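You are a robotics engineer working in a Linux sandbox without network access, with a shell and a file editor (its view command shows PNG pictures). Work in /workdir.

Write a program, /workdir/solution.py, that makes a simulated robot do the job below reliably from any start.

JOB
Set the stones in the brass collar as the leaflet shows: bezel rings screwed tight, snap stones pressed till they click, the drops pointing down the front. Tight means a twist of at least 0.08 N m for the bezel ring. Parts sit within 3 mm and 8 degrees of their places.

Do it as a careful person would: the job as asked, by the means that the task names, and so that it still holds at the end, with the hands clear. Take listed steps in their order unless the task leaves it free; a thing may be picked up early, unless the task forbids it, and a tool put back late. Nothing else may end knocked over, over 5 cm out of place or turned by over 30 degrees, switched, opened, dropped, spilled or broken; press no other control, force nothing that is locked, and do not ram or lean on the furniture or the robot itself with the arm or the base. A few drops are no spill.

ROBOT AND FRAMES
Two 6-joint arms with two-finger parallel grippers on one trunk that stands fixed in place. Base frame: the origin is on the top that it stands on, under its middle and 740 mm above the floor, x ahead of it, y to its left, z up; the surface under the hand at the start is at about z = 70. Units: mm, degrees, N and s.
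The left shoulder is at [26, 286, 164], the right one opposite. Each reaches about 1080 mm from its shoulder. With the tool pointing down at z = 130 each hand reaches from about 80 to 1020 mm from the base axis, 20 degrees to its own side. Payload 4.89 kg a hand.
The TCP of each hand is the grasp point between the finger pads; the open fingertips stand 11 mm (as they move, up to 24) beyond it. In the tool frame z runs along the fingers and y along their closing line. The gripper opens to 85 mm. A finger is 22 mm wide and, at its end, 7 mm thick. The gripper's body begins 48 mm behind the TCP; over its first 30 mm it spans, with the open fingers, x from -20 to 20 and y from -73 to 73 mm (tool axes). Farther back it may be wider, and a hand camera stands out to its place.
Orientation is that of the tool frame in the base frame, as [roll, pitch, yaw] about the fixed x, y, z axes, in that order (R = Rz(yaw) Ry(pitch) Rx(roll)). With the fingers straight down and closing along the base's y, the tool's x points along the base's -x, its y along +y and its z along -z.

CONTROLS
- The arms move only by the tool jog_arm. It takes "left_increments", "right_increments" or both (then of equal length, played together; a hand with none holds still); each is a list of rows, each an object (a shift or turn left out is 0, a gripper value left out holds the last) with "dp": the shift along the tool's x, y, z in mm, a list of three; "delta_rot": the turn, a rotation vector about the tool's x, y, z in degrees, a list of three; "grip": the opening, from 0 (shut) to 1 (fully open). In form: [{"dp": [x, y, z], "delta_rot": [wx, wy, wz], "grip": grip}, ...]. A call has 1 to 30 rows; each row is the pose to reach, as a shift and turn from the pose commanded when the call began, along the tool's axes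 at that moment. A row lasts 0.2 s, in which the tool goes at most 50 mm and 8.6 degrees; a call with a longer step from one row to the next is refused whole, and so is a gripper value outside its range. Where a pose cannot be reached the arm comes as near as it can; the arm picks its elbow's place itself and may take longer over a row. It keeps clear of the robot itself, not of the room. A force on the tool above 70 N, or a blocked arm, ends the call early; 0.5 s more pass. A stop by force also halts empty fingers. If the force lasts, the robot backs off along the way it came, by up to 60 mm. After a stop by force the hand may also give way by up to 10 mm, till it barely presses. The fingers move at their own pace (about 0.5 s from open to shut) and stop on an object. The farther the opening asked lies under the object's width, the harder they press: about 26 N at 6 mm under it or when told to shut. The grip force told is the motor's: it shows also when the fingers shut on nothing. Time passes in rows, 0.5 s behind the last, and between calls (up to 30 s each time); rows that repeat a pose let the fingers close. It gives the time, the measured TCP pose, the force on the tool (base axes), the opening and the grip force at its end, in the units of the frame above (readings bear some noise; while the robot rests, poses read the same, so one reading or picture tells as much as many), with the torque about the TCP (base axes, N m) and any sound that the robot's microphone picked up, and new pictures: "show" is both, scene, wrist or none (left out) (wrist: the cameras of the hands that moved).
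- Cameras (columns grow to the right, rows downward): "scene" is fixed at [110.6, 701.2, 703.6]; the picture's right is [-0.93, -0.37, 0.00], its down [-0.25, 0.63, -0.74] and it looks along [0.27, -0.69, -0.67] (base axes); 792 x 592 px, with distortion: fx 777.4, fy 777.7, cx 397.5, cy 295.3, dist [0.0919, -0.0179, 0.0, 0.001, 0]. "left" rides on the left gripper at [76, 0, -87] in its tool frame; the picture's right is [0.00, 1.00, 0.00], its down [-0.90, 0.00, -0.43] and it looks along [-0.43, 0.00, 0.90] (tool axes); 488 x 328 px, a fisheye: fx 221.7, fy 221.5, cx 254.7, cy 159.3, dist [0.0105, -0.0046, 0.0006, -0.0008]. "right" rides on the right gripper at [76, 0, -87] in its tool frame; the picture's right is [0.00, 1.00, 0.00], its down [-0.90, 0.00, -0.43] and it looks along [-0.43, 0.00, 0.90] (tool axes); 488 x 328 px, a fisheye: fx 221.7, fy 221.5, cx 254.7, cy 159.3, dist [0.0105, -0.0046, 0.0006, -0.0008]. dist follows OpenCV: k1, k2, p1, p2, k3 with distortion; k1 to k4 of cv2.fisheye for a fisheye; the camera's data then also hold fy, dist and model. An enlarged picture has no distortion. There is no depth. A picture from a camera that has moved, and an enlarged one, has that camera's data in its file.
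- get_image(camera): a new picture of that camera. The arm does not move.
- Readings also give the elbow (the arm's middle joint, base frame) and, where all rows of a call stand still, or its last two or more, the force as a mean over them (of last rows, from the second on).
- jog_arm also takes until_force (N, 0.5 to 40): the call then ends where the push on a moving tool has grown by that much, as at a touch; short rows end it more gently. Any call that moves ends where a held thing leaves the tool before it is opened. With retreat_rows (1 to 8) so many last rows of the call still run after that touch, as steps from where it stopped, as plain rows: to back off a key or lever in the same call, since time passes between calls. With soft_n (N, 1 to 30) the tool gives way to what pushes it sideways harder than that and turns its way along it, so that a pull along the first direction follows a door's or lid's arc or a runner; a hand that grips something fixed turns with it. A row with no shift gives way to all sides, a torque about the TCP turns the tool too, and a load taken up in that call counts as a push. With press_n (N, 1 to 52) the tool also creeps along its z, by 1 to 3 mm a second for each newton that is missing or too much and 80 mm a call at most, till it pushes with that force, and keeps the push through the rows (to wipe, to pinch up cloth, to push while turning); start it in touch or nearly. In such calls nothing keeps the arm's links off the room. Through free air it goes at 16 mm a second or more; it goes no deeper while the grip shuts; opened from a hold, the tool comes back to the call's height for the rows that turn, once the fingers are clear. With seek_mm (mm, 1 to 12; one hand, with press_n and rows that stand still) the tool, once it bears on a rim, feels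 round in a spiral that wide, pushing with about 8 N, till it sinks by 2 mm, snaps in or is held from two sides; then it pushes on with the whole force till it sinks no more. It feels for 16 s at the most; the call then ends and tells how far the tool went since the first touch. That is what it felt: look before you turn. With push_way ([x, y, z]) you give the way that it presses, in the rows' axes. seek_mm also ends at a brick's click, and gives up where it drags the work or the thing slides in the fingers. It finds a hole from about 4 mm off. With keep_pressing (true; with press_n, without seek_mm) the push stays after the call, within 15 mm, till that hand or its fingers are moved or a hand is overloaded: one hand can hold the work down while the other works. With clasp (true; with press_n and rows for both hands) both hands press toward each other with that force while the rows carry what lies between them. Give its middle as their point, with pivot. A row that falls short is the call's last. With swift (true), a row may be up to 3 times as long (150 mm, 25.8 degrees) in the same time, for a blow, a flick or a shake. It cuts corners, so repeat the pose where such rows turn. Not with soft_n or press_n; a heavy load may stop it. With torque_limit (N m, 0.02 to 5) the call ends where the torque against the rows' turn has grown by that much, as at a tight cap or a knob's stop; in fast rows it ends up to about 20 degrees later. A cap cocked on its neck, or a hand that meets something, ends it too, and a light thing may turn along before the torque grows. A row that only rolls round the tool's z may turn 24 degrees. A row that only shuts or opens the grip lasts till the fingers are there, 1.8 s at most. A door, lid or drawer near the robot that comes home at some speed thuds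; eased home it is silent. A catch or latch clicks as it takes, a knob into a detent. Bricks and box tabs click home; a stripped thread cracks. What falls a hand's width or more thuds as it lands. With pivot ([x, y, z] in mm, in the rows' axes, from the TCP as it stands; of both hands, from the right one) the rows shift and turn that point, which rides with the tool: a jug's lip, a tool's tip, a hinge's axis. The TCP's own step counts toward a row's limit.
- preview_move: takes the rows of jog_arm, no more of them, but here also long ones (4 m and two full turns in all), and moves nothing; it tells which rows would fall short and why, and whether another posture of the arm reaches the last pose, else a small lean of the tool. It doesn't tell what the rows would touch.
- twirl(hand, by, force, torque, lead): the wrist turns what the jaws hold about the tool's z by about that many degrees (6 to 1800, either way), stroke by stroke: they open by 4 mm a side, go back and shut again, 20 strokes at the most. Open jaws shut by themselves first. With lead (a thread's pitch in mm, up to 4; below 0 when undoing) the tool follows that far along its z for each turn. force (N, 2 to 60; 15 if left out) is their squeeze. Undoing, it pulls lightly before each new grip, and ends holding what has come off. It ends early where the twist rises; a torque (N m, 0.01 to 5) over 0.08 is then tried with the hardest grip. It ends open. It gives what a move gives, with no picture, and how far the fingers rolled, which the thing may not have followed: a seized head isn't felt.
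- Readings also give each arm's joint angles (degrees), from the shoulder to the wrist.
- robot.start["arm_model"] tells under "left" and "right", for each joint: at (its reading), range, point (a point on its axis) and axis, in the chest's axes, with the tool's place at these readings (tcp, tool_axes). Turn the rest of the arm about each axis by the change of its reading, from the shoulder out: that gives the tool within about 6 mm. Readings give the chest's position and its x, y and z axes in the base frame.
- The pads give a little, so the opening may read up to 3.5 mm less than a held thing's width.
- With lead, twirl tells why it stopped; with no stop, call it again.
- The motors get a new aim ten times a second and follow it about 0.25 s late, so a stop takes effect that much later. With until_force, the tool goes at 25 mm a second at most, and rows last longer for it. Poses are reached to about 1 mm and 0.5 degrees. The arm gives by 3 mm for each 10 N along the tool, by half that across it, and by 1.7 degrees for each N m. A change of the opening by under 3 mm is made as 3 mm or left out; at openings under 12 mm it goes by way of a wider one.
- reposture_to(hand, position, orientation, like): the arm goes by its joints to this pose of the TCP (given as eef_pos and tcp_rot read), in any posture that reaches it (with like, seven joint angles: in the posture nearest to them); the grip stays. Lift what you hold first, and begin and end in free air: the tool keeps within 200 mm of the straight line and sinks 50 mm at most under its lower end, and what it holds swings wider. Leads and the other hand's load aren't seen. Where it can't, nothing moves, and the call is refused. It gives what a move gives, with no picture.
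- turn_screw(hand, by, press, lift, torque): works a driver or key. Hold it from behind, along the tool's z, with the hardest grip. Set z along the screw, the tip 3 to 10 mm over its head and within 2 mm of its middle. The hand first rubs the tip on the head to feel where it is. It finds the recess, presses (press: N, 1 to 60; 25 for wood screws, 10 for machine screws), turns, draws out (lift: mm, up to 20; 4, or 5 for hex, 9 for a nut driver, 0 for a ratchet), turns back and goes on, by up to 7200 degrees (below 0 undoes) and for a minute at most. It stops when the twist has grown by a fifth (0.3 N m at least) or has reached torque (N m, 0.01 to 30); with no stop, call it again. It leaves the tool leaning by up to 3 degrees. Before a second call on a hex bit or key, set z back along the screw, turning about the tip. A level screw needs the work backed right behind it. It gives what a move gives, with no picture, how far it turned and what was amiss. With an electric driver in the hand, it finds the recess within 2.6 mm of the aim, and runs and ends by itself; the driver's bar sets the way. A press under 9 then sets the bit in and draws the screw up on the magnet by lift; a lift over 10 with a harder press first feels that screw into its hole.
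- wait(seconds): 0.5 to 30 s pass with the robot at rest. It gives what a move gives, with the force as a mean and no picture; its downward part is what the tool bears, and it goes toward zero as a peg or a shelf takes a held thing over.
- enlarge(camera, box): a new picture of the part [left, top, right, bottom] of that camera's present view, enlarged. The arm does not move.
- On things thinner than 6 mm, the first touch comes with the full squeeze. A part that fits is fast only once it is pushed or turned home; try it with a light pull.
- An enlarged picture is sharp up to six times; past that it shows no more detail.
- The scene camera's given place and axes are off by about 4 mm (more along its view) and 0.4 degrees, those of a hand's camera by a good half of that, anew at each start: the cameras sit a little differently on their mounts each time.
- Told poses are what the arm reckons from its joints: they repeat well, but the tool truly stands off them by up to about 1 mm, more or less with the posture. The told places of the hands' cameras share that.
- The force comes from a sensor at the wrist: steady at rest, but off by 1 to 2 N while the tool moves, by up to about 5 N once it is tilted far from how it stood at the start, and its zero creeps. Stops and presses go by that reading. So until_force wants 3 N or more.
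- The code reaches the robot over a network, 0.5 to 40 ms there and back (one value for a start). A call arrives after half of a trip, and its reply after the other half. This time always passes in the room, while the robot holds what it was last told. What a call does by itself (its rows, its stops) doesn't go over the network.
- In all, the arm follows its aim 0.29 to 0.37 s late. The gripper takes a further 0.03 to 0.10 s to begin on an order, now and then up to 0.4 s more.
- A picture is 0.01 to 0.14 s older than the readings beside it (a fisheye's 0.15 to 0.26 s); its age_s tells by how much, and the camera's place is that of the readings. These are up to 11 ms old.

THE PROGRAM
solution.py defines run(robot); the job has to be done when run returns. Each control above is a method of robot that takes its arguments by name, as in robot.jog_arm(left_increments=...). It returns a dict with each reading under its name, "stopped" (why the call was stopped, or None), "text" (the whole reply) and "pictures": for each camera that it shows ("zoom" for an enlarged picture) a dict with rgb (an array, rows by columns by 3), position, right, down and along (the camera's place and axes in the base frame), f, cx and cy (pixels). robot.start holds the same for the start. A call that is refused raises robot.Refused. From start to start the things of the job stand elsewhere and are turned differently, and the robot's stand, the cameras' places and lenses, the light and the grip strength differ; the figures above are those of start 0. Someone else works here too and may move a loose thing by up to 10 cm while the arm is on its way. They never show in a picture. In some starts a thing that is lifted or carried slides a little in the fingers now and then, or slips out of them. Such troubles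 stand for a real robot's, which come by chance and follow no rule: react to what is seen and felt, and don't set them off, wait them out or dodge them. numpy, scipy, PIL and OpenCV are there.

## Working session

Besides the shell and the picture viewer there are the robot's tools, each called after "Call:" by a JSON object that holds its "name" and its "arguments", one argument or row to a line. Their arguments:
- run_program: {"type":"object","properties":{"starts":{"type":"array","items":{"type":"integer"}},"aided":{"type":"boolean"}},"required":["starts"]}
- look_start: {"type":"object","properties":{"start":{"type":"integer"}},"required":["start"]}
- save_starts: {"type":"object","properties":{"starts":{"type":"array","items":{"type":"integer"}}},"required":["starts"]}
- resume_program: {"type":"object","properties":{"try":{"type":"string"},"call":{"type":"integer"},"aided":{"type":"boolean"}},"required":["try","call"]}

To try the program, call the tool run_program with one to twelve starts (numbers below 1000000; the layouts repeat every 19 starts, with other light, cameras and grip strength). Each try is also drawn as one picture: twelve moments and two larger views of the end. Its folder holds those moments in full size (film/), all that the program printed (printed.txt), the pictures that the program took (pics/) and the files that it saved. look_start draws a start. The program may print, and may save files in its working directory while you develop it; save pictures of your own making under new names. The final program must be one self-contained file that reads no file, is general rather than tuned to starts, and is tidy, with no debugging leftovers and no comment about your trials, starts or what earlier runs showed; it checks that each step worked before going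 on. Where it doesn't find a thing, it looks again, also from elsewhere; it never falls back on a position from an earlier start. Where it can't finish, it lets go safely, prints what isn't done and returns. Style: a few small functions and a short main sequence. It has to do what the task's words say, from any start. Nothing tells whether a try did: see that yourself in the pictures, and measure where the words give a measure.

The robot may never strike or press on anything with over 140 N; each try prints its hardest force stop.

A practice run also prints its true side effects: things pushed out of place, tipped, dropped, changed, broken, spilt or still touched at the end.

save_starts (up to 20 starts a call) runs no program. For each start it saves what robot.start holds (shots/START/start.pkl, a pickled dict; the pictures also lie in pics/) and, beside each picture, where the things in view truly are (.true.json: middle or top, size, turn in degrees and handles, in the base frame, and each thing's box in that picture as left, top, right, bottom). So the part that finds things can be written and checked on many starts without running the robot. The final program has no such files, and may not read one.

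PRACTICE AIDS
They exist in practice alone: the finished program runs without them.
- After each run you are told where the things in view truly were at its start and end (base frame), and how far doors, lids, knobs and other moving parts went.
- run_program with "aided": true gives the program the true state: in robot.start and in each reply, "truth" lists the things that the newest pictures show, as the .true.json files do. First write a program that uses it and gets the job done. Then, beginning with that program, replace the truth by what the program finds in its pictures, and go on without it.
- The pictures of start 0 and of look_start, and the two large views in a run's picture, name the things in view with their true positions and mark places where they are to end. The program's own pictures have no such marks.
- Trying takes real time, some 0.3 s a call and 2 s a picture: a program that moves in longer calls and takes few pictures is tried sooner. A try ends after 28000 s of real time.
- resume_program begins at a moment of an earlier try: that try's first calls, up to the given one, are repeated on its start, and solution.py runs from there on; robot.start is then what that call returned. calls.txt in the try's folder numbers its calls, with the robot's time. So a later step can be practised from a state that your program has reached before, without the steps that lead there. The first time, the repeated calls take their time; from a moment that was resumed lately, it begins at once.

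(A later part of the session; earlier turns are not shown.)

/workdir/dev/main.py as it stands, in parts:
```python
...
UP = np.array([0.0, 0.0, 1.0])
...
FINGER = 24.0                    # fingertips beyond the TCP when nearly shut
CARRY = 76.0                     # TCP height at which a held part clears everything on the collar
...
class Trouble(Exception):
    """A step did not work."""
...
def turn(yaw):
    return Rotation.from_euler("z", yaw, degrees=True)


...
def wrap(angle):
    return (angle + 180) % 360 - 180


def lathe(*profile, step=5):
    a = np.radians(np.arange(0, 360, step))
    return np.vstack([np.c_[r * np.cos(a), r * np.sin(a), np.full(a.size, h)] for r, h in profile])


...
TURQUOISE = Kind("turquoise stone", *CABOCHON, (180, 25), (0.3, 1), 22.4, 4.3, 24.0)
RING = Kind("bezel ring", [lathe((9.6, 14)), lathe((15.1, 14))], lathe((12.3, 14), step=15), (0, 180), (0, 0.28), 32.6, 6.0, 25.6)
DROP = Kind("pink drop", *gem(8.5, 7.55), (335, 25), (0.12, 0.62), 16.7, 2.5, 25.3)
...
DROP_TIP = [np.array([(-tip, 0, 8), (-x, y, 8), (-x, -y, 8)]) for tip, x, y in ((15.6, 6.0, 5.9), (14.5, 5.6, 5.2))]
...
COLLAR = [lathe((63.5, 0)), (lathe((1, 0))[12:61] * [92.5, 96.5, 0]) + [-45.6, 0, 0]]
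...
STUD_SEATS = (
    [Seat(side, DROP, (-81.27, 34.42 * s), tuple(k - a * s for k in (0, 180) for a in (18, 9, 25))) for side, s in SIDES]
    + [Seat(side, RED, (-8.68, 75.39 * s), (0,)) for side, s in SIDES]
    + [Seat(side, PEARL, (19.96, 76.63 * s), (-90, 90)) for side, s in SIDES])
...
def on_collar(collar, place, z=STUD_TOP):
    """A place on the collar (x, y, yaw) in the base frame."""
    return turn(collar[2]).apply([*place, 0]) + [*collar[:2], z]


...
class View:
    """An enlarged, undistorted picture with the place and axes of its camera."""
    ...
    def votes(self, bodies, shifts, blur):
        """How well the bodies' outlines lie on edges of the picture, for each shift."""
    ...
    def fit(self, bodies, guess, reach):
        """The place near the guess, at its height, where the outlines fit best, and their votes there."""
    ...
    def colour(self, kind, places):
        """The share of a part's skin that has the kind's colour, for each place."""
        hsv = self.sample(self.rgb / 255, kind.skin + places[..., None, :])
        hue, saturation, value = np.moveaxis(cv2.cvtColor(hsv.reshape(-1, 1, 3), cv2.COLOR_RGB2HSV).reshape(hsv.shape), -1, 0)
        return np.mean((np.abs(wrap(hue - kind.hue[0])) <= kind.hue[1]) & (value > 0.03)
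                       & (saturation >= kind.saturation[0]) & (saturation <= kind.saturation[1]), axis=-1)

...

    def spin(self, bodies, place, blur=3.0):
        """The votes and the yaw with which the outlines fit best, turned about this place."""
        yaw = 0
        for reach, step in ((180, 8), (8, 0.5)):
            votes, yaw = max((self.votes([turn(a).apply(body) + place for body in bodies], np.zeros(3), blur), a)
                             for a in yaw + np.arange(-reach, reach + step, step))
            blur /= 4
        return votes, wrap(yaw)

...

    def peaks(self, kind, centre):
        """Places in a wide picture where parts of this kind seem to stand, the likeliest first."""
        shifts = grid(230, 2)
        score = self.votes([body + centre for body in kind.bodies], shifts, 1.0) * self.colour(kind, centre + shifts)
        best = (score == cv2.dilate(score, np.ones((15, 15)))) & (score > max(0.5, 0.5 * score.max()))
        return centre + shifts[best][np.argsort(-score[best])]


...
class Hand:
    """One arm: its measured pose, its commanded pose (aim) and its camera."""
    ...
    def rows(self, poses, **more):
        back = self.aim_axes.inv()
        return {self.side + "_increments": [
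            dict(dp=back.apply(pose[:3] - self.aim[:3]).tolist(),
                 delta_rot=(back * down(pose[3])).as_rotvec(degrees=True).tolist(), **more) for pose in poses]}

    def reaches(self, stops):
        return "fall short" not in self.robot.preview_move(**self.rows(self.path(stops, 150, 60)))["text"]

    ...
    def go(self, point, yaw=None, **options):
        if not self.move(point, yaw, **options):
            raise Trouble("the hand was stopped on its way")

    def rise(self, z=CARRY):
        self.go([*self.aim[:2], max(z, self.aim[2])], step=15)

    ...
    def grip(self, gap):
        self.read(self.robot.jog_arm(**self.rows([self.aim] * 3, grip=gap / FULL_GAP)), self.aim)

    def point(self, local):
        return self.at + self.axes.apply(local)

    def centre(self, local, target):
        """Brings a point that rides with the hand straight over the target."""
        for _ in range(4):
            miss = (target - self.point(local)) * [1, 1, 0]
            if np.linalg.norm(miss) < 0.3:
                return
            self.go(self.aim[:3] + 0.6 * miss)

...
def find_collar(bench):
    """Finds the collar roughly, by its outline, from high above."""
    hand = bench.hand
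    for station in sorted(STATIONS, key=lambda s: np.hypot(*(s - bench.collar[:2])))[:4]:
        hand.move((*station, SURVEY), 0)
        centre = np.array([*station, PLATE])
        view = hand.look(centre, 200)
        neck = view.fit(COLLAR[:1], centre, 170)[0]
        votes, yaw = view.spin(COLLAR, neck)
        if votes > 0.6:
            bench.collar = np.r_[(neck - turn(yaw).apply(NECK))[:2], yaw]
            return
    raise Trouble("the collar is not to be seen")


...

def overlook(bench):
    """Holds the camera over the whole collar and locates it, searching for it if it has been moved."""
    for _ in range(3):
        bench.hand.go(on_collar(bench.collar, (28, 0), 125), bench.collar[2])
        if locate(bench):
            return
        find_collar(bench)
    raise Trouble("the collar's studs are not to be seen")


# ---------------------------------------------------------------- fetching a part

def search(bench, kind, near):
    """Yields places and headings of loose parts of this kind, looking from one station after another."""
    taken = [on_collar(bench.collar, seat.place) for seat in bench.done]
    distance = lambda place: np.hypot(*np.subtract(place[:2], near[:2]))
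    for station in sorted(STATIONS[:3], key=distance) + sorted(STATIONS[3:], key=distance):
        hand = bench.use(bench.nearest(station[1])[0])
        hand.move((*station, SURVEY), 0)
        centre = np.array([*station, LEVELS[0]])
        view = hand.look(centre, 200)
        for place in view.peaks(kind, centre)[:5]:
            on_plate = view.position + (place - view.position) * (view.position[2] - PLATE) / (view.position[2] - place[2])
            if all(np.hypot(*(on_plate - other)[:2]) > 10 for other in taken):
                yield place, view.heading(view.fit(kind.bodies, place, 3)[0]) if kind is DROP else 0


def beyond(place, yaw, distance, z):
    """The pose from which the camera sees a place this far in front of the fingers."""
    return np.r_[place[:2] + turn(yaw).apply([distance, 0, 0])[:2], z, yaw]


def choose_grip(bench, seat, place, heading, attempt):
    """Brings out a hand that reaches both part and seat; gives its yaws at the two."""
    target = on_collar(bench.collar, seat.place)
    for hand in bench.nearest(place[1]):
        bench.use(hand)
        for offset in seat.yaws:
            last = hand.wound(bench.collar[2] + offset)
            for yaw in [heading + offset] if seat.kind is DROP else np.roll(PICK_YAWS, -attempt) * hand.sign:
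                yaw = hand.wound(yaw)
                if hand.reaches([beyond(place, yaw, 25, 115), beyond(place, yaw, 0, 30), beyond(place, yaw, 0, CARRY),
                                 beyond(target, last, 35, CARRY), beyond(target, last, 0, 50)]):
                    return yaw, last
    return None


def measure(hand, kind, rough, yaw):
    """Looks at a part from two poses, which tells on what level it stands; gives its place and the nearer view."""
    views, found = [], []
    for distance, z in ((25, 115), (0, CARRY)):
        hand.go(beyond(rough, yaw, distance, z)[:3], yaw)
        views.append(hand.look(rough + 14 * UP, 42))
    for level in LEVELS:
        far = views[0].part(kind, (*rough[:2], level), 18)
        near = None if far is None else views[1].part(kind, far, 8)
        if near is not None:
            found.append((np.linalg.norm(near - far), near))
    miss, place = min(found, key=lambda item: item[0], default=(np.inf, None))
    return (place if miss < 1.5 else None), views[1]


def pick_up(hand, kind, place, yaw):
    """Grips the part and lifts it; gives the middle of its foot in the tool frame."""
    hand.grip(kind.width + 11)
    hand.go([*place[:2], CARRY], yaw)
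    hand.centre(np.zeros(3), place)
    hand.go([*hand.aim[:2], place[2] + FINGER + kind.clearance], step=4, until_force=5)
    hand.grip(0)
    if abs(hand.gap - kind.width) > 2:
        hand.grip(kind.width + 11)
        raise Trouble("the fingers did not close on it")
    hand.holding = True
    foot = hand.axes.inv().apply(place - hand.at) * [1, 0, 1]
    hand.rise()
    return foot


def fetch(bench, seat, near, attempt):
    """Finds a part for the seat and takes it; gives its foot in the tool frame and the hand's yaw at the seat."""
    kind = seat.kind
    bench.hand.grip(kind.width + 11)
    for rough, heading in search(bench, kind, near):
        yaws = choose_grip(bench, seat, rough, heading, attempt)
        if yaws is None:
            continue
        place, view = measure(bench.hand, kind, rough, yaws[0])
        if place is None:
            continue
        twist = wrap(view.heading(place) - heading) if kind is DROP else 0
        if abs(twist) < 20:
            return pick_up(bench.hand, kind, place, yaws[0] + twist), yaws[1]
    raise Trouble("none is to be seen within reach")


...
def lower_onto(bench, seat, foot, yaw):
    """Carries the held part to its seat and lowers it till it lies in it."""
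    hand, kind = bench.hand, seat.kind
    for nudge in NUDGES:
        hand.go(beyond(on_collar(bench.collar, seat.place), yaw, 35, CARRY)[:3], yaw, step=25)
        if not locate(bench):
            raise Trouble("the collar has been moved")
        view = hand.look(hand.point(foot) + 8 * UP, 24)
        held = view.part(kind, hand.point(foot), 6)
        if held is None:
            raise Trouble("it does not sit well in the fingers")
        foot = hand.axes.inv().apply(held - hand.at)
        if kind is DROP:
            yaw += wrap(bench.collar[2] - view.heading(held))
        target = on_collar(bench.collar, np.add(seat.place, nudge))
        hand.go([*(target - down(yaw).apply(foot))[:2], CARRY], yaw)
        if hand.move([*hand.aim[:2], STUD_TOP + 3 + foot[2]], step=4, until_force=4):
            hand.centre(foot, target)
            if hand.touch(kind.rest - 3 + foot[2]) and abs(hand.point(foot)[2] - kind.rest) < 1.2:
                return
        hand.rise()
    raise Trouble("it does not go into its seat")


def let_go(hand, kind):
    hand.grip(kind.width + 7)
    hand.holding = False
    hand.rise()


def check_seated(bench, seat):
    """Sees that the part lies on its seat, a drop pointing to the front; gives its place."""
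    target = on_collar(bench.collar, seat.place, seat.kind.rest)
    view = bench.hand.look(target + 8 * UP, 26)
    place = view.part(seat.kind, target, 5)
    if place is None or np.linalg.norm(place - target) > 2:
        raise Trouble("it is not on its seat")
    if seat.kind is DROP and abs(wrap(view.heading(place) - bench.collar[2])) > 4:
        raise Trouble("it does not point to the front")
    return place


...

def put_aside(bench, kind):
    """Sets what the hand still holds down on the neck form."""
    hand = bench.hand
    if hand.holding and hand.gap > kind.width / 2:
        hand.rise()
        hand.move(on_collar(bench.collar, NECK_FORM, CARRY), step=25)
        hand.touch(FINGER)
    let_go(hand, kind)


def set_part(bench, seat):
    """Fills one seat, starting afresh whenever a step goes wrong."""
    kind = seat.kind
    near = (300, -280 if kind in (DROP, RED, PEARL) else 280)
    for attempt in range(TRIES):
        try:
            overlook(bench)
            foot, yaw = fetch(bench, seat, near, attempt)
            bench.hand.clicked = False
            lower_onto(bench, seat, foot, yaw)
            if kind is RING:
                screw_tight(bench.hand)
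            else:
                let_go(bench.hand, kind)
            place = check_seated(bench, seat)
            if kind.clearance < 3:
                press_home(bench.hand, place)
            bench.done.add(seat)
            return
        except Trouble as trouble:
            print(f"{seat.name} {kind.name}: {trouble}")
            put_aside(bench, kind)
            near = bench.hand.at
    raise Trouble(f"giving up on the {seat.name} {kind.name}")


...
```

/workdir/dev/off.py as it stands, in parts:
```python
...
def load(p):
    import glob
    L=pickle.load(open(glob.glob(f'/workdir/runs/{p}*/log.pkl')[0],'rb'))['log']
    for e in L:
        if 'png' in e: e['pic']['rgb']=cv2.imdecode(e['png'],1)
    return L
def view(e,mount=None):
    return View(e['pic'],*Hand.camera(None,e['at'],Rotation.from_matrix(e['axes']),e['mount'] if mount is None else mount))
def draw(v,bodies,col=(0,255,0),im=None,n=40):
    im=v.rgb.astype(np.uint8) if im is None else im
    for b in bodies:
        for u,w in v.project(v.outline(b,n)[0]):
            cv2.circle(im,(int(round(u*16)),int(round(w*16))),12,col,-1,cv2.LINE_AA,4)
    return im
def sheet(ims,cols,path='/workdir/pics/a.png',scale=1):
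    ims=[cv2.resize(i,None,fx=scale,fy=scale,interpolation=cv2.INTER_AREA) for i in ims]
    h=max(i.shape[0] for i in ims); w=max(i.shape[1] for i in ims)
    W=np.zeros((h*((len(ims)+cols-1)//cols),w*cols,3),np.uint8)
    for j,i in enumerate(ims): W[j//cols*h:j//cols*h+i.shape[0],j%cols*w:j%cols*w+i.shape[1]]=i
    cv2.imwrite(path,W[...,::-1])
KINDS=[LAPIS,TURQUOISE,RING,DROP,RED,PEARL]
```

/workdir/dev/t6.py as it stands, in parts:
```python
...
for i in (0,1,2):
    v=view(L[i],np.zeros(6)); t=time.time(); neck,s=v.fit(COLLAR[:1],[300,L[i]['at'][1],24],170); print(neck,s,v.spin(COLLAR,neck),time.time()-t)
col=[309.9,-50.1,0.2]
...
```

```bash
cd /workdir/dev; python - <<'E'
s=open('main.py').read()
a=s.index("    def spin("); b=s.index("    def peaks(")
s=s[:a]+'''    def spin(self, bodies, place, yaws, blur):
        """The votes and the yaw with which the outlines fit best, turned about this place."""
        return max((self.votes([turn(yaw).apply(body) + place for body in bodies], np.zeros(3), blur), yaw) for yaw in yaws)

    def heading(self, place):
        """By how much the drop at this place is turned from pointing along -x."""
        around = lathe((6, 0))
        x, y, _ = self.colour(DROP, place + around) @ around
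        return wrap(self.spin(DROP_TIP, place, np.degrees(np.arctan2(-y, -x)) + np.arange(-16, 16, 0.5), 0.2)[1])

'''+s[b:]
s=s.replace("votes, yaw = view.spin(COLLAR, neck)","votes, yaw = view.spin(COLLAR, neck, range(-60, 61), 1.0)")
s=s.replace("lathe((12.3, 14), step=15)","lathe((10.8, 14), step=15)")
open('main.py','w').write(s)
E
sed -i 's/v.spin(COLLAR,neck)/v.spin(COLLAR,neck,range(-60,61),1.0)/' t6.py; python t6.py | grep -v "^\[[01]\.\|lapis\|turq\|pearl" 
cat > trace.py <<'E'


# ---- development trace
import pickle, sys, time, traceback
np.set_printoptions(precision=2, suppress=True, linewidth=250)
LOG, LINES, NOW = [], [], [0.0]
def note(*a):
    LINES.append('%6.1f ' % NOW[0] + ' '.join(str(x) for x in a))
_read = Hand.read
def read(self, reply, aim=None):
    NOW[0] = reply['time']
    r = _read(self, reply, aim)
    ex = ' | '.join(l for l in reply['text'].split('\n') if l.startswith(('heard', 'stopped', 'fingers', 'strokes')))
    ex = ex.replace("the force on the tool changed by as much as was asked; the commanded pose now lies on the row's line, as far along as the tool got", 'TOUCH')
    f = sys._getframe(1); who = []
    while f and len(who) < 4: who.append(f.f_code.co_name); f = f.f_back
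    if ex or who[0] in ('grip', 'press_home') or (aim is not None and np.linalg.norm(aim[:3] - self.at) > 3):
        note('  ', self.side[0], '<'.join(who), self.at, 'yaw %.1f' % self.aim[3], 'gap', self.gap, 'F', reply[self.side + '_contact_force'], ex, '' if aim is None or reply['stopped'] else 'off %.1f' % np.linalg.norm(aim[:3] - self.at))
    return r
Hand.read = read
_look = Hand.look
def look(self, point, radius):
    v = _look(self, point, radius); v.n = len(LOG)
    LOG.append(dict(tag=sys._getframe(1).f_code.co_name, P=np.array(point, float), side=self.side, png=cv2.imencode('.png', v.rgb.astype(np.uint8))[1], pic=dict(f=v.f, cx=v.centre[0], cy=v.centre[1]), at=self.at, axes=self.axes.as_matrix(), gap=self.gap, mount=self.mount.copy(), t=NOW[0]))
    return v
Hand.look = look
_part = View.part
def part(self, kind, guess, reach):
    r = _part(self, kind, guess, reach)
    p, s = self.fit(kind.bodies, guess, reach)
    note('   part #%d' % self.n, sys._getframe(1).f_code.co_name, kind.name, p, 'd', (p - guess)[:2], 'votes %.2f col %.2f' % (s, self.colour(kind, p)), 'head %.1f' % self.heading(p) if kind is DROP else '', 'NONE' if r is None else '')
    LOG[self.n].setdefault('fits', []).append((kind.name, p))
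    return r
View.part = part
_peaks = View.peaks
def peaks(self, kind, centre):
    r = _peaks(self, kind, centre)
    note('   peaks #%d' % self.n, kind.name, [(p[:2].tolist(), round(float(self.votes([b + p for b in kind.bodies], np.zeros(3), 1.0)), 2), round(float(self.colour(kind, p)), 2)) for p in r[:6]])
    return r
View.peaks = peaks
_touch = Hand.touch
def touch(self, z):
    r = _touch(self, z)
    loc = sys._getframe(1).f_locals
    if 'foot' in loc and 'target' in loc: note('   DEPTH', loc['kind'].name, self.point(loc['foot'])[2].round(2), 'xy', (self.point(loc['foot']) - loc['target'])[:2])
    return r
Hand.touch = touch
def wrap_fn(name, fmt):
    fn = globals()[name]
    def w(*a, **k):
        r = fn(*a, **k); note(name, fmt(a, r)); return r
    globals()[name] = w
wrap_fn('find_collar', lambda a, r: a[0].collar)
wrap_fn('calibrate', lambda a, r: (a[0].hand.mount, a[0].collar))
wrap_fn('locate', lambda a, r: (r, a[0].hand.side, a[0].collar, len(LOG) - 1))
wrap_fn('choose_grip', lambda a, r: (a[0].hand.side, r))
wrap_fn('pick_up', lambda a, r: r)
wrap_fn('set_part', lambda a, r: 'DONE %s %s\n' % (a[1].name, a[1].kind.name))
_print = print
def print(*a):
    note('PRINT', *a); _print('%.0f' % NOW[0], *a)
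_run = run
def run(robot):
    t = time.time()
    try:
        _run(robot)
    except Exception:
        print(traceback.format_exc())
    _print('sim %.0f s, real %.0f s, %d pictures' % (NOW[0], time.time() - t, len(LOG)))
    open('trace.txt', 'w').write('\n'.join(LINES)); pickle.dump(dict(log=LOG), open('log.pkl', 'wb'))
E
cat main.py trace.py > ../solution.py
```

```text
0 bezel ring [([458.0, 234.0], 1.14, 1.0), ([422.0, 130.0], 0.8, 1.0), ([440.0, 182.0], 0.79, 1.0)] 0.9
[]
1 pink drop [([218.0, -294.0], 0.92, 1.0), ([214.0, -244.0], 0.95, 0.92)] 0.9
[np.float64(16.030349174760516), np.float64(11.73209521409035)]
1 red stone [([298.0, -236.0], 1.13, 1.0), ([222.0, -344.0], 1.11, 1.0)] 0.8
2 bezel ring [([422.0, 130.0], 1.32, 1.0), ([440.0, 182.0], 1.29, 1.0), ([454.0, 230.0], 0.82, 1.0)] 1.0
[]
[357.69 194.57  24.  ] 0.407176 (np.float64(0.2891165523345672), 21) 0.4174184799194336
[ 253.54 -126.2    24.  ] 0.43776703 (np.float64(0.2812919573253169), 46) 0.4382295608520508
[346.67 -49.7   24.  ] 1.3194001 (np.float64(1.0657242774522309), 0) 0.433809757232666
pre snap pink drop [0.19 0.18 0.  ] 0.84642404 1.0 4.547804311256215
set pink drop [-0.25 -0.36  0.  ] 0.5311809 1.0 -1.606495462241611
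placed pink drop [-0.34 -0.6   0.  ] 0.57543117 1.0 -2.023792417911352
pre ring bezel ring [-0.25 -0.23  0.  ] 1.0838243 1.0 
ring set bezel ring [0.15 0.21 0.  ] 1.0107976 1.0 
held snap pink drop [-0.15  0.24  0.  ] 0.77153045 0.9166666666666666 4.048080359638504
held ring bezel ring [0.38 0.36 0.  ] 0.95278955 1.0 
over cup bezel ring [0.36 0.31 0.  ] 1.113283 1.0 
```

Call:
{"name": "run_program", "arguments": {
  "starts": [0]
}}

```text
start 0: the program ran to its end; ended at 428 s after 290 calls; force stops 0; side effects: none; picture: runs/016_start0/film.png
truly, at the start (base frame, mm): turquoise stone middle [271.0, 192.0, 12.0], turned -109.0 degrees; lapis stone middle [356.0, 268.0, 12.0], turned -109.0 degrees; turquoise stone middle [287.0, 239.0, 12.0], turned -109.0 degrees; bezel ring middle [410.0, 254.0, 11.0], turned -109.0 degrees; bezel ring middle [392.0, 202.0, 11.0], turned -109.0 degrees; bezel ring middle [374.0, 150.0, 11.0], turned -109.0 degrees; pink drop snap stone middle [205.0, -303.0, 10.0], turned -77.0 degrees; pink drop snap stone middle [216.0, -352.0, 10.0], turned -77.0 degrees; red snap stone middle [231.0, -400.0, 10.0], turned -77.0 degrees; red snap stone middle [291.0, -283.0, 10.0], turned -77.0 degrees; pearl snap stone middle [302.0, -332.0, 10.0], turned -77.0 degrees; pearl snap stone middle [314.0, -381.0, 10.0], turned -77.0 degrees; leaflet middle [638.0, -45.0, 203.0], turned -89.0 degrees; amethyst stone middle [323.0, 173.0, 12.0], turned -109.0 degrees; stone tray middle [339.0, 221.0, 5.0], turned -109.0 degrees; jade stone middle [304.0, 286.0, 12.0], turned -109.0 degrees
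truly, at the end (base frame, mm): turquoise stone middle [301.0, -106.0, 38.0], turned -112.0 degrees; lapis stone middle [284.0, -49.0, 38.0], turned -112.0 degrees; turquoise stone middle [303.0, 7.0, 38.0], turned -110.0 degrees; bezel ring middle [410.0, 254.0, 11.0], turned -109.0 degrees; bezel ring middle [373.0, -48.0, 35.0], turned -16.0 degrees; bezel ring middle [284.0, -49.0, 37.0], turned -106.0 degrees; pink drop snap stone middle [205.0, -303.0, 10.0], turned -77.0 degrees; pink drop snap stone middle [216.0, -352.0, 10.0], turned -77.0 degrees; red snap stone middle [231.0, -400.0, 10.0], turned -77.0 degrees; red snap stone middle [291.0, -283.0, 10.0], turned -77.0 degrees; pearl snap stone middle [302.0, -332.0, 10.0], turned -77.0 degrees; pearl snap stone middle [314.0, -381.0, 10.0], turned -77.0 degrees
260 middle bezel ring: it is not on its seat
294 middle bezel ring: it does not sit well in the fingers
341 middle bezel ring: the collar has been moved
366 middle bezel ring: the collar's studs are not to be seen
384 middle bezel ring: the collar's studs are not to be seen
402 middle bezel ring: the collar's studs are not to be seen
419 middle bezel ring: the collar's studs are not to be seen
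422 Stopped: giving up on the middle bezel ring
428 Not done: middle bezel ring
428 Not done: left bezel ring
428 Not done: right bezel ring
428 Not done: left pink drop
428 Not done: right pink drop
428 Not done: left red stone
428 Not done: right red stone
428 Not done: left pearl
428 Not done: right pearl
sim 428 s, real 425 s, 91 pictures
```

```bash
cd /workdir; grep -v "NONE" runs/016_start0/trace.txt | cut -c1-220 | head -150
```

```text
  12.3 find_collar [305.56 -47.44   0.  ]
  25.2 calibrate (array([-3.42, -2.42, -0.59,  0.11,  0.03, -0.11]), array([310.09, -49.86,   0.09]))
  40.9 find_collar [309.73 -52.99   0.  ]
  53.4 calibrate (array([-1.25,  0.41,  5.9 , -0.14, -0.02,  0.09]), array([310.  , -49.98,   0.01]))
  60.4 locate (True, 'left', array([309.98, -49.95,  -0.04]), 26)
  62.4    l grip<fetch<set_part<w [338.  -49.9 124.2] yaw 0.0 gap 33.1 F [-0.4, -0.4, 0.4]  off 0.8
  65.3    peaks #27 lapis stone [([356.0, 268.0], 1.54, 0.96)]
  65.3 choose_grip ('left', (np.int64(0), np.float64(-0.038164041701520546)))
  69.4    part #28 measure lapis stone [355.37 268.     4.  ] d [-0.63  0.  ] votes 0.96 col 0.96  
  69.4    part #29 measure lapis stone [355.57 267.88   4.  ] d [ 0.2  -0.12] votes 1.03 col 0.96  
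  69.4    part #28 measure lapis stone [356.54 268.     0.  ] d [0.54 0.  ] votes 1.00 col 0.96  
  69.4    part #29 measure lapis stone [357.56 267.86   0.  ] d [ 1.02 -0.14] votes 0.96 col 0.96  
  69.4    part #28 measure lapis stone [349.52 268.5   21.  ] d [-6.48  0.5 ] votes 0.56 col 1.00  
  69.4    part #29 measure lapis stone [345.66 269.19  21.  ] d [-3.86  0.7 ] votes 0.47 col 0.79  
  69.4    part #28 measure lapis stone [348.98 269.21  24.  ] d [-7.02  1.21] votes 0.51 col 1.00  
  69.4    part #28 measure lapis stone [347.49 269.12  28.  ] d [-8.51  1.12] votes 0.48 col 1.00  
  71.4    l grip<pick_up<w<fetch [355.5 268.5  75.7] yaw 0.0 gap 33.1 F [-0.4, -0.6, 0.0]  off 0.8
  81.3    l grip<pick_up<w<fetch [355.6 267.9  32.4] yaw 0.0 gap 22.3 F [-0.5, -0.3, 1.0]  off 0.1
  82.8 pick_up [-0.02 -0.   28.4 ]
  86.5 locate (True, 'left', array([310.24, -49.79,   0.08]), 30)
  86.5    part #31 lower_onto lapis stone [284.31 -49.85  47.2 ] d [0.24 0.3 ] votes 0.86 col 0.75  
  92.3    l move<touch<touch<lower_onto [248.4 -50.2  52.7] yaw -0.2 gap 22.3 F [-0.2, -0.7, 1.1] stopped in row 10 (left hand): TOUCH 
  92.3    DEPTH lapis stone 24.3 xy [-0.39  0.02]
  93.6    l grip<let_go<set_part<w [248.4 -50.2  52.7] yaw -0.2 gap 29.9 F [-0.4, -0.8, 0.2]  off 0.0
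  94.9    part #32 check_seated lapis stone [248.79 -49.82  24.  ] d [-0.21  0.05] votes 0.82 col 0.96  
  94.9 set_part DONE middle lapis stone

  96.5 locate (True, 'left', array([309.84, -50.22,   0.05]), 33)
  98.1    l grip<fetch<set_part<w [338.  -48.7 125.3] yaw 0.1 gap 34.0 F [-0.5, -0.5, -0.6]  off 1.1
 101.0    peaks #34 turquoise stone [([288.0, 238.0], 1.21, 1.0), ([270.0, 192.0], 1.21, 1.0)]
 101.0 choose_grip ('left', (np.int64(0), np.float64(0.05058804823374885)))
 105.2    part #35 measure turquoise stone [287.19 238.68   4.  ] d [-0.81  0.68] votes 0.82 col 0.96  
 105.2    part #36 measure turquoise stone [287.11 238.78   4.  ] d [-0.08  0.1 ] votes 0.89 col 0.96  
 105.2    part #35 measure turquoise stone [288.36 238.63   0.  ] d [0.36 0.63] votes 0.86 col 0.96  
 105.2    part #36 measure turquoise stone [288.98 238.75   0.  ] d [0.62 0.12] votes 0.86 col 0.96  
 105.2    part #35 measure turquoise stone [283.19 239.89  21.  ] d [-4.81  1.89] votes 0.49 col 0.88  
 105.2    part #35 measure turquoise stone [281.07 240.02  24.  ] d [-6.93  2.02] votes 0.46 col 1.00  
 107.2    l grip<pick_up<w<fetch [287.8 238.7  76.8] yaw 0.0 gap 34.0 F [0.0, -0.6, -0.2]  off 1.1
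 117.4    l grip<pick_up<w<fetch [287.5 239.   32.2] yaw -0.1 gap 22.3 F [0.1, -0.4, 0.2]  off 0.7
 118.8 pick_up [ 0.24 -0.   28.2 ]
 121.7 locate (True, 'left', array([309.95, -50.08,   0.  ]), 37)
 121.7    part #38 lower_onto turquoise stone [301.23   5.57  47.9 ] d [0.31 0.31] votes 0.93 col 0.96  
 131.8    l move<touch<touch<lower_onto [267.4   6.5  52.2] yaw -0.1 gap 22.3 F [-0.1, -1.0, 0.0] stopped in row 10 (left hand): TOUCH 
 131.8    DEPTH turquoise stone 24.0 xy [0.28 0.45]
 133.1    l grip<let_go<set_part<w [267.3   6.5  52.2] yaw -0.1 gap 29.9 F [-0.3, -0.3, -0.2]  off 0.1
 134.4    part #39 check_seated turquoise stone [267.14   7.03  24.  ] d [0.09 0.66] votes 0.79 col 1.00  
 134.4 set_part DONE left turquoise stone

 136.0 locate (True, 'left', array([309.89, -50.  ,   0.05]), 40)
 137.6    l grip<fetch<set_part<w [337.7 -50.1 125. ] yaw 0.0 gap 34.0 F [-0.6, -0.4, -0.6]  off 0.3
 140.5    peaks #41 turquoise stone [([270.0, 192.0], 1.21, 1.0)]
 140.5 choose_grip ('left', (np.int64(0), np.float64(0.052893244874923084)))
 144.8    part #42 measure turquoise stone [270.54 191.6    4.  ] d [ 0.54 -0.4 ] votes 0.84 col 0.96  
 144.8    part #43 measure turquoise stone [270.52 191.64   4.  ] d [-0.02  0.04] votes 0.88 col 1.00  
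 144.8    part #42 measure turquoise stone [271.71 191.6    0.  ] d [ 1.71 -0.4 ] votes 0.86 col 0.96  
 144.8    part #43 measure turquoise stone [272.43 191.56   0.  ] d [ 0.72 -0.04] votes 0.86 col 1.00  
 144.8    part #42 measure turquoise stone [264.78 192.54  21.  ] d [-5.22  0.54] votes 0.51 col 1.00  
 144.8    part #42 measure turquoise stone [264.11 192.9   24.  ] d [-5.89  0.9 ] votes 0.48 col 1.00  
 146.8    l grip<pick_up<w<fetch [270.  192.   76.5] yaw 0.0 gap 34.0 F [-0.3, -0.7, 0.3]  off 0.5
 156.7    l grip<pick_up<w<fetch [270.7 192.   32.9] yaw 0.0 gap 22.3 F [-0.1, -0.2, 0.0]  off 0.8
 158.2 pick_up [ 0.08 -0.   28.9 ]
 161.5 locate (True, 'left', array([309.97, -49.81,  -0.01]), 44)
 161.5    part #45 lower_onto turquoise stone [ 303.34 -105.45   47.6 ] d [0.23 0.45] votes 0.88 col 0.92  
 171.9    l move<touch<touch<lower_onto [ 266.7 -106.5   53. ] yaw -0.1 gap 22.3 F [-0.1, -0.9, 0.2] stopped in row 11 (left hand): TOUCH 
 171.9    DEPTH turquoise stone 24.1 xy [-0.21  0.15]
 173.2    l grip<let_go<set_part<w [ 266.7 -106.5   53. ] yaw -0.1 gap 29.9 F [0.0, -0.9, 0.2]  off 0.0
 174.4    part #46 check_seated turquoise stone [ 266.87 -106.36   24.  ] d [-0.19 -0.11] votes 0.77 col 1.00  
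 174.4 set_part DONE right turquoise stone

 176.0 locate (True, 'left', array([310.09, -50.05,  -0.  ]), 47)
 177.8    l grip<fetch<set_part<w [338.4 -49.7 125.2] yaw -0.0 gap 43.9 F [-0.4, -1.0, -0.8]  off 0.5
 180.7    peaks #48 bezel ring [([374.0, 150.0], 1.39, 1.0), ([392.0, 202.0], 1.36, 1.0), ([410.0, 254.0], 1.28, 1.0)]
 180.7 choose_grip ('left', (np.int64(0), np.float64(-0.004217862285798901)))
 185.6    part #49 measure bezel ring [373.59 150.22   4.  ] d [-0.41  0.22] votes 1.03 col 1.00  
 185.6    part #50 measure bezel ring [373.42 150.46   4.  ] d [-0.18  0.24] votes 0.88 col 1.00  
 185.6    part #49 measure bezel ring [374.77 149.69   0.  ] d [ 0.77 -0.31] votes 0.62 col 1.00  
 185.6    part #50 measure bezel ring [375.21 150.1    0.  ] d [0.44 0.42] votes 0.54 col 1.00  
 185.6    part #49 measure bezel ring [367.7  150.45  21.  ] d [-6.3   0.45] votes 0.52 col 1.00  
 185.6    part #49 measure bezel ring [366.75 150.    24.  ] d [-7.25  0.  ] votes 0.48 col 1.00  
 187.9    l grip<pick_up<w<fetch [374.2 150.3  76.6] yaw 0.0 gap 43.9 F [-0.3, -0.9, 0.1]  off 0.7
 197.9    l grip<pick_up<w<fetch [373.4 150.4  34.5] yaw 0.0 gap 32.4 F [-0.2, -0.4, 0.7]  off 0.8
 199.4 pick_up [-0.01  0.   30.5 ]
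 202.1 locate (True, 'left', array([310.04, -49.91,  -0.  ]), 51)
 202.1    part #52 lower_onto bezel ring [284.17 -49.54  45.6 ] d [-0.05  0.21] votes 0.73 col 1.00  
 207.5    l move<touch<touch<lower_onto [248.9 -49.9  56.3] yaw -0.1 gap 32.4 F [0.2, -1.0, 0.4] stopped in row 9 (left hand): TOUCH 
 207.5    DEPTH bezel ring 25.8 xy [0.07 0.17]
 259.1    l screw_tight<set_part<w<run [248.8 -50.9  54.5] yaw -132.2 gap 49.2 F [-0.2, -0.3, 0.2] fingers rolled: 690.0 | strokes: 6 | stopped: the twist at the wrist rose to the torque asked for 
 260.4    part #53 check_seated bezel ring [250.76 -49.01  25.6 ] d [1.96 0.9 ] votes 1.80 col 1.00  
 260.4 PRINT middle bezel ring: it is not on its seat
 262.1    l grip<let_go<put_aside<set_part [248.8 -50.5  76.1] yaw -132.2 gap 40.0 F [0.1, -0.3, -0.1]  off 0.4
 267.4 locate (True, 'left', array([310.71, -49.15,   0.66]), 54)
 269.1    l grip<fetch<set_part<w [338.2 -49.5 125.2] yaw -0.0 gap 43.9 F [-0.9, -0.7, -0.4]  off 0.5
 271.1    peaks #55 bezel ring [([392.0, 202.0], 1.34, 1.0), ([252.0, -52.0], 1.29, 1.0)]
 271.1 choose_grip ('left', (np.int64(-45), np.float64(0.6606571592078865)))
 276.2    part #56 measure bezel ring [391.77 202.22   4.  ] d [-0.23  0.22] votes 1.07 col 1.00  
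 276.2    part #57 measure bezel ring [391.97 202.28   4.  ] d [0.2  0.06] votes 1.31 col 1.00  
 276.2    part #56 measure bezel ring [392.72 200.88   0.  ] d [ 0.72 -1.12] votes 0.72 col 1.00  
 276.2    part #57 measure bezel ring [392.88 200.79   0.  ] d [ 0.16 -0.08] votes 0.72 col 1.00  
 276.2    part #56 measure bezel ring [387.86 206.46  21.  ] d [-4.14  4.46] votes 0.60 col 1.00  
 276.2    part #56 measure bezel ring [387.45 207.44  24.  ] d [-4.55  5.44] votes 0.57 col 1.00  
 276.2    part #56 measure bezel ring [387.23 208.48  28.  ] d [-4.77  6.48] votes 0.50 col 1.00  
 278.7    l grip<pick_up<w<fetch [392.9 201.2  76.1] yaw -45.0 gap 43.9 F [-0.2, -1.0, 0.5]  off 1.2
 288.9    l grip<pick_up<w<fetch [392.8 201.1  30.3] yaw -45.0 gap 33.1 F [-0.5, -0.4, 0.5]  off 1.0
 290.6 pick_up [-0.22 -0.   30.3 ]
 293.6 locate (True, 'left', array([310.77, -49.1 ,   0.73]), 58)
 293.6 PRINT middle bezel ring: it does not sit well in the fingers
 303.1    l move<touch<touch<put_aside [373.1 -48.5  54.4] yaw 0.4 gap 33.1 F [0.3, -0.8, 0.4] stopped in row 7 (left hand): TOUCH 
 304.4    l grip<let_go<put_aside<set_part [373.1 -48.5  54.3] yaw 0.4 gap 40.5 F [0.3, -0.8, 0.1]  off 0.1
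 307.0 locate (True, 'left', array([310.77, -49.21,   0.69]), 60)
 308.6    l grip<fetch<set_part<w [338.6 -48.4 124.8] yaw 0.7 gap 44.4 F [-0.3, -1.0, -0.2]  off 0.4
 310.7    peaks #61 bezel ring [([382.0, -52.0], 1.48, 1.0), ([252.0, -52.0], 1.26, 1.0)]
 320.7 choose_grip ('right', (np.int64(-45), np.float64(0.6917425417259437)))
 324.5    part #62 measure bezel ring [373.59 -50.16  21.  ] d [-8.41  1.84] votes 0.62 col 0.96  
 324.5    part #63 measure bezel ring [373.51 -51.84  21.  ] d [-0.08 -1.68] votes 0.61 col 0.75  
 324.5    part #62 measure bezel ring [372.82 -49.48  24.  ] d [-9.18  2.52] votes 0.74 col 1.00  
 324.5    part #63 measure bezel ring [372.82 -50.46  24.  ] d [ 0.   -0.98] votes 0.75 col 1.00  
 324.5    part #62 measure bezel ring [371.97 -48.17  28.  ] d [-10.03   3.83] votes 1.37 col 1.00  
 324.5    part #63 measure bezel ring [371.57 -48.34  28.  ] d [-0.4  -0.16] votes 1.50 col 1.00  
 327.2    r grip<pick_up<w<fetch [381.6 -52.1  76. ] yaw -45.0 gap 43.9 F [-0.2, -0.2, -0.2]  off 0.4
 332.8    r grip<pick_up<w<fetch [371.4 -48.3  57.7] yaw -45.0 gap 32.4 F [0.0, -0.7, 0.2]  off 0.5
 334.0 pick_up [-0.25  0.   29.7 ]
 336.1 locate (True, 'right', array([310.69, -48.88,   0.69]), 64)
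 336.1    part #65 lower_onto bezel ring [284.1  -49.05  46.  ] d [-0.05  0.15] votes 0.86 col 1.00  
 339.0    r move<lower_onto<set_part<w [249.1 -50.1  67.6] yaw 0.6 gap 32.4 F [0.1, -0.5, 0.0] stopped in row 5 (right hand): TOUCH 
 341.4 locate (False, 'right', array([310.69, -48.88,   0.69]), 66)
 341.4 PRINT middle bezel ring: the collar has been moved
 350.0    r move<touch<touch<put_aside [373.  -48.2  58.4] yaw 0.6 gap 32.4 F [-1.0, -0.8, 0.3] stopped in row 4 (right hand): TOUCH 
 351.3    r grip<let_go<put_aside<set_part [373.2 -48.1  58.4] yaw 0.6 gap 39.6 F [-0.9, -0.7, 0.2]  off 0.2
 353.9 locate (False, 'right', array([310.69, -48.88,   0.69]), 67)
 356.3 find_collar [344.91 -51.64  -1.  ]
 358.9 locate (False, 'right', array([344.91, -51.64,  -1.  ]), 69)
 361.3 find_collar [344.72 -51.88  -1.  ]
 363.9 locate (False, 'right', array([344.72, -51.88,  -1.  ]), 71)
 366.3 find_collar [344.85 -52.41   0.  ]
 366.3 PRINT middle bezel ring: the collar's studs are not to be seen
 368.1    r grip<let_go<put_aside<set_part [300.8   0.4 330.3] yaw 0.0 gap 39.6 F [-0.8, 0.0, -0.9]  off 0.9
 371.3 locate (False, 'right', array([344.85, -52.41,   0.  ]), 73)
 373.7 find_collar [345.33 -51.78  -1.  ]
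 376.3 locate (False, 'right', array([345.33, -51.78,  -1.  ]), 75)
 378.7 find_collar [344.82 -52.2    0.  ]
 381.4 locate (False, 'right', array([344.82, -52.2 ,   0.  ]), 77)
 383.9 find_collar [345.33 -51.67  -1.  ]
 383.9 PRINT middle bezel ring: the collar's studs are not to be seen
 385.7    r grip<let_go<put_aside<set_part [300.8   0.5 330.4] yaw 0.0 gap 39.6 F [-1.2, 0.3, -0.2]  off 1.0
 388.9 locate (False, 'right', array([345.33, -51.67,  -1.  ]), 79)
 391.3 find_collar [345.68 -51.8   -1.  ]
 394.0 locate (False, 'right', array([345.68, -51.8 ,  -1.  ]), 81)
 396.4 find_collar [345.01 -51.72  -1.  ]
 399.1 locate (False, 'right', array([345.01, -51.72,  -1.  ]), 83)
 401.5 find_collar [345.09 -51.46  -1.  ]
```

View /workdir/runs/016_start0/film.png

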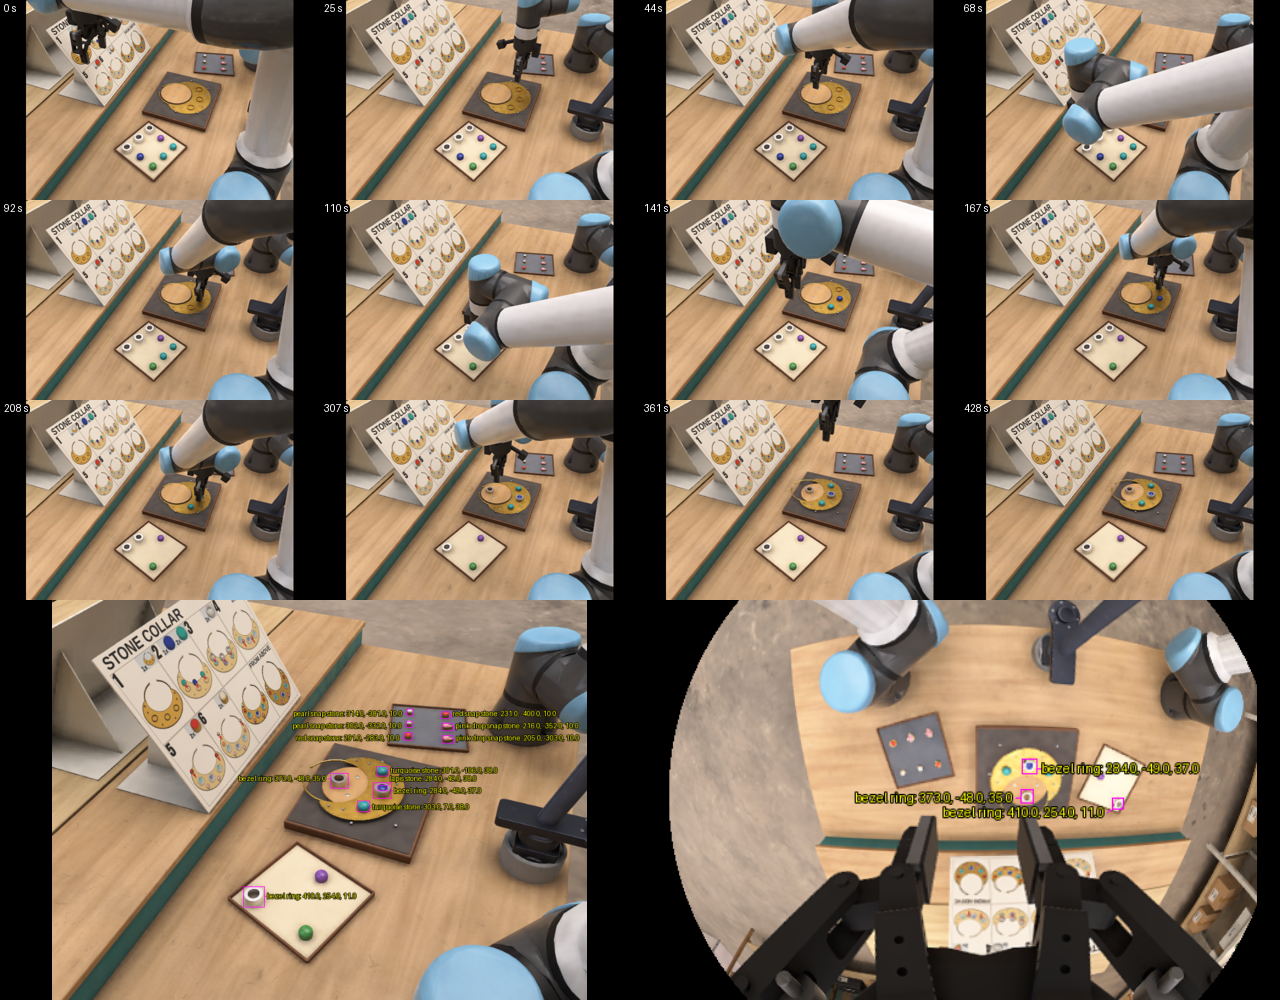

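```bash
cd /workdir/dev; cat > v.py <<'E'
from off import *
L=load(sys.argv[1]); ims=[]
for i in map(int,sys.argv[2:]):
    e=L[i]; v=view(e); im=v.rgb.astype(np.uint8)
    for name,p in e.get('fits',[])[:1]:
        im=draw(v,[b+p for k in KINDS if k.name==name for b in k.bodies],im=im,n=20)
    cv2.putText(im,f"{i} {e['tag']} t={e.get('t',0)}",(4,18),0,0.6,(0,255,0),2); ims.append(im)
n=len(ims); sheet(ims,min(n,5),scale=1 if n<=3 else 0.7)
E
python v.py 016 64 65 66 67 59
```

```text
(no output)
```

View /workdir/pics/a.png

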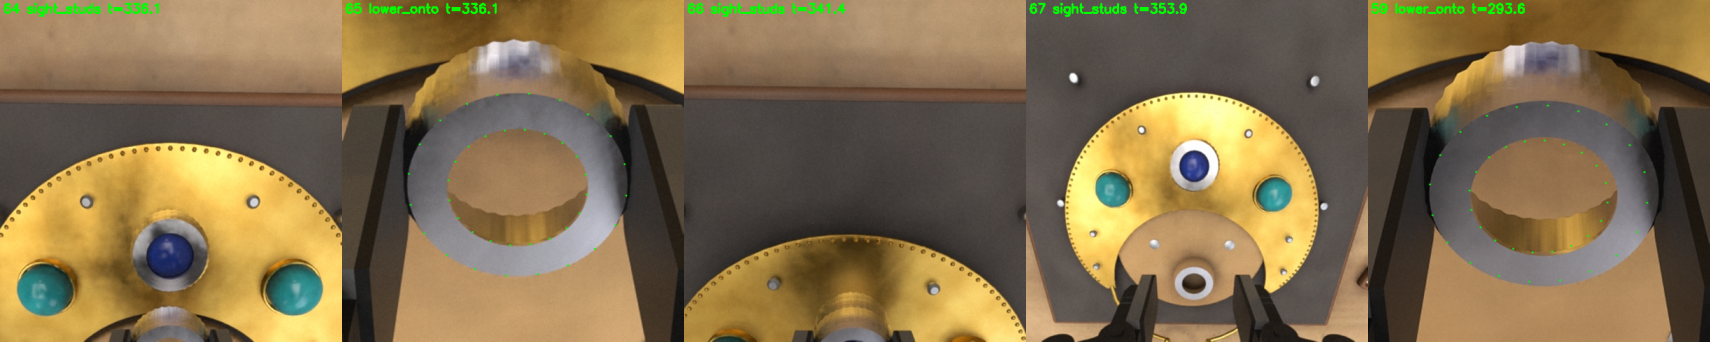

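```bash
cd /workdir/dev; python - <<'E'
s=open('main.py').read()
def rep(a,b,n=1):
    global s
    assert s.count(a)>=1,a
    s=s.replace(a,b)
rep("around = lathe((6, 0))","around = lathe((8, 0))")
rep("np.arange(-16, 16, 0.5)","np.arange(-24, 24, 0.5)")
rep("        for place in view.peaks(kind, centre)[:5]:","        for place in sorted(view.peaks(kind, centre)[:4], key=distance):")
a=s.index("def beyond("); b=s.index("def choose_grip(")
s=s[:a]+'''def beside(place, yaw, z, ahead=0, aside=0):
    """The pose this far past the place, as the camera looks, and this far to the robot's side of it."""
    forward, left = turn(yaw).apply(np.eye(3)[:2])[:, :2]
    return np.r_[place[:2] + ahead * forward + np.copysign(aside, left @ [-600, -place[1]]) * left, z, yaw]


def looks_at(place, yaw):
    return [beside(place, yaw, 115, 25, 70), beside(place, yaw, CARRY)]


'''+s[b:]
rep('''                if hand.reaches([beyond(place, yaw, 25, 115), beyond(place, yaw, 0, 30), beyond(place, yaw, 0, CARRY),
                                 beyond(target, last, 35, CARRY), beyond(target, last, 0, 50)]):''',
'''                if hand.reaches([*looks_at(place, yaw), beside(place, yaw, 30), beside(place, yaw, CARRY),
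                                 beside(target, last, CARRY, 35), beside(target, last, 50)]):''')
rep('''    for distance, z in ((25, 115), (0, CARRY)):
        hand.go(beyond(rough, yaw, distance, z)[:3], yaw)''','''    for pose in looks_at(rough, yaw):
        hand.go(pose[:3], yaw)''')
rep("hand.go(beyond(on_collar(bench.collar, seat.place), yaw, 35, CARRY)[:3], yaw, step=25)","hand.go(beside(on_collar(bench.collar, seat.place), yaw, CARRY, 35)[:3], yaw, step=25)")
rep('''    hand.centre(np.zeros(3), place)
    hand.go([*hand.aim[:2], place[2]''','''    hand.go([*place[:2], place[2]''')
rep("    bench.hand.grip(kind.width + 11)\n    for rough","    for rough")
a=s.index("def check_seated("); b=s.index("def put_aside(")
s=s[:a]+'''def seated(bench, seat):
    """Where the part lies on its seat, a drop pointing to the front; None if it does not."""
    target = on_collar(bench.collar, seat.place, seat.kind.rest)
    view = bench.hand.look(target + 8 * UP, 26)
    place = view.part(seat.kind, target, 5)
    if place is None or np.linalg.norm(place - target) > 2.5:
        return None
    return None if seat.kind is DROP and abs(wrap(view.heading(place) - bench.collar[2])) > 4 else place


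def screw_tight(hand, place):
    hand.grip(RING.width + 8)
    hand.go([*place[:2], CARRY])
    hand.go([*place[:2], place[2] + FINGER + RING.clearance], step=4, until_force=5)
    reply = hand.read(hand.robot.twirl(hand=hand.side, by=1100, force=25, torque=0.16, lead=0.85))
    hand.rise()
    if "twist" not in (reply["stopped"] or ""):
        raise Trouble("it does not get tight")


def press_home(hand, place):
    """Presses on the stone's top with the shut fingers, harder each time, till it clicks."""
    hand.grip(0)
    hand.go([*place[:2], 66])
    hand.touch(57)
    for force in (24, 36, 50):
        if not hand.clicked:
            hand.read(hand.robot.jog_arm(**hand.rows([hand.aim] * 8), press_n=force))
    hand.rise()
    if not hand.clicked:
        raise Trouble("it does not click")


'''+s[b:]
a=s.index("            overlook(bench)\n            foot"); b=s.index("            bench.done.add(seat)")
s=s[:a]+'''            overlook(bench)
            place = seated(bench, seat) if attempt else None
            if place is None:
                foot, yaw = fetch(bench, seat, near, attempt)
                bench.hand.clicked = False
                lower_onto(bench, seat, foot, yaw)
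                let_go(bench.hand, kind)
                place = seated(bench, seat)
            if place is None:
                raise Trouble("it does not lie on its seat")
            if kind is RING:
                screw_tight(bench.hand, place)
            elif seat in STUD_SEATS:
                press_home(bench.hand, place)
'''+s[b:]
open('main.py','w').write(s)
E
python t6.py | grep -A1 "pink"; cat main.py trace.py > ../solution.py
```

```text
1 pink drop [([218.0, -294.0], 0.92, 1.0), ([214.0, -244.0], 0.95, 0.92)] 1.0
[np.float64(8.451566084538086), np.float64(5.601813099436669)]
--
pre snap pink drop [0.19 0.18 0.  ] 0.84642404 1.0 4.318550709578346
set pink drop [-0.25 -0.36  0.  ] 0.5311809 1.0 -1.9385980875046585
placed pink drop [-0.34 -0.6   0.  ] 0.57543117 1.0 -2.1817318867542213
pre lapis lapis stone [-0.81 -0.43  0.  ] 0.7793973 1.0 
--
held snap pink drop [-0.15  0.24  0.  ] 0.77153045 0.9166666666666666 3.9469027467846445
held lapis lapis stone [0.71 0.51 0.  ] 0.9743446 0.9583333333333334 
```

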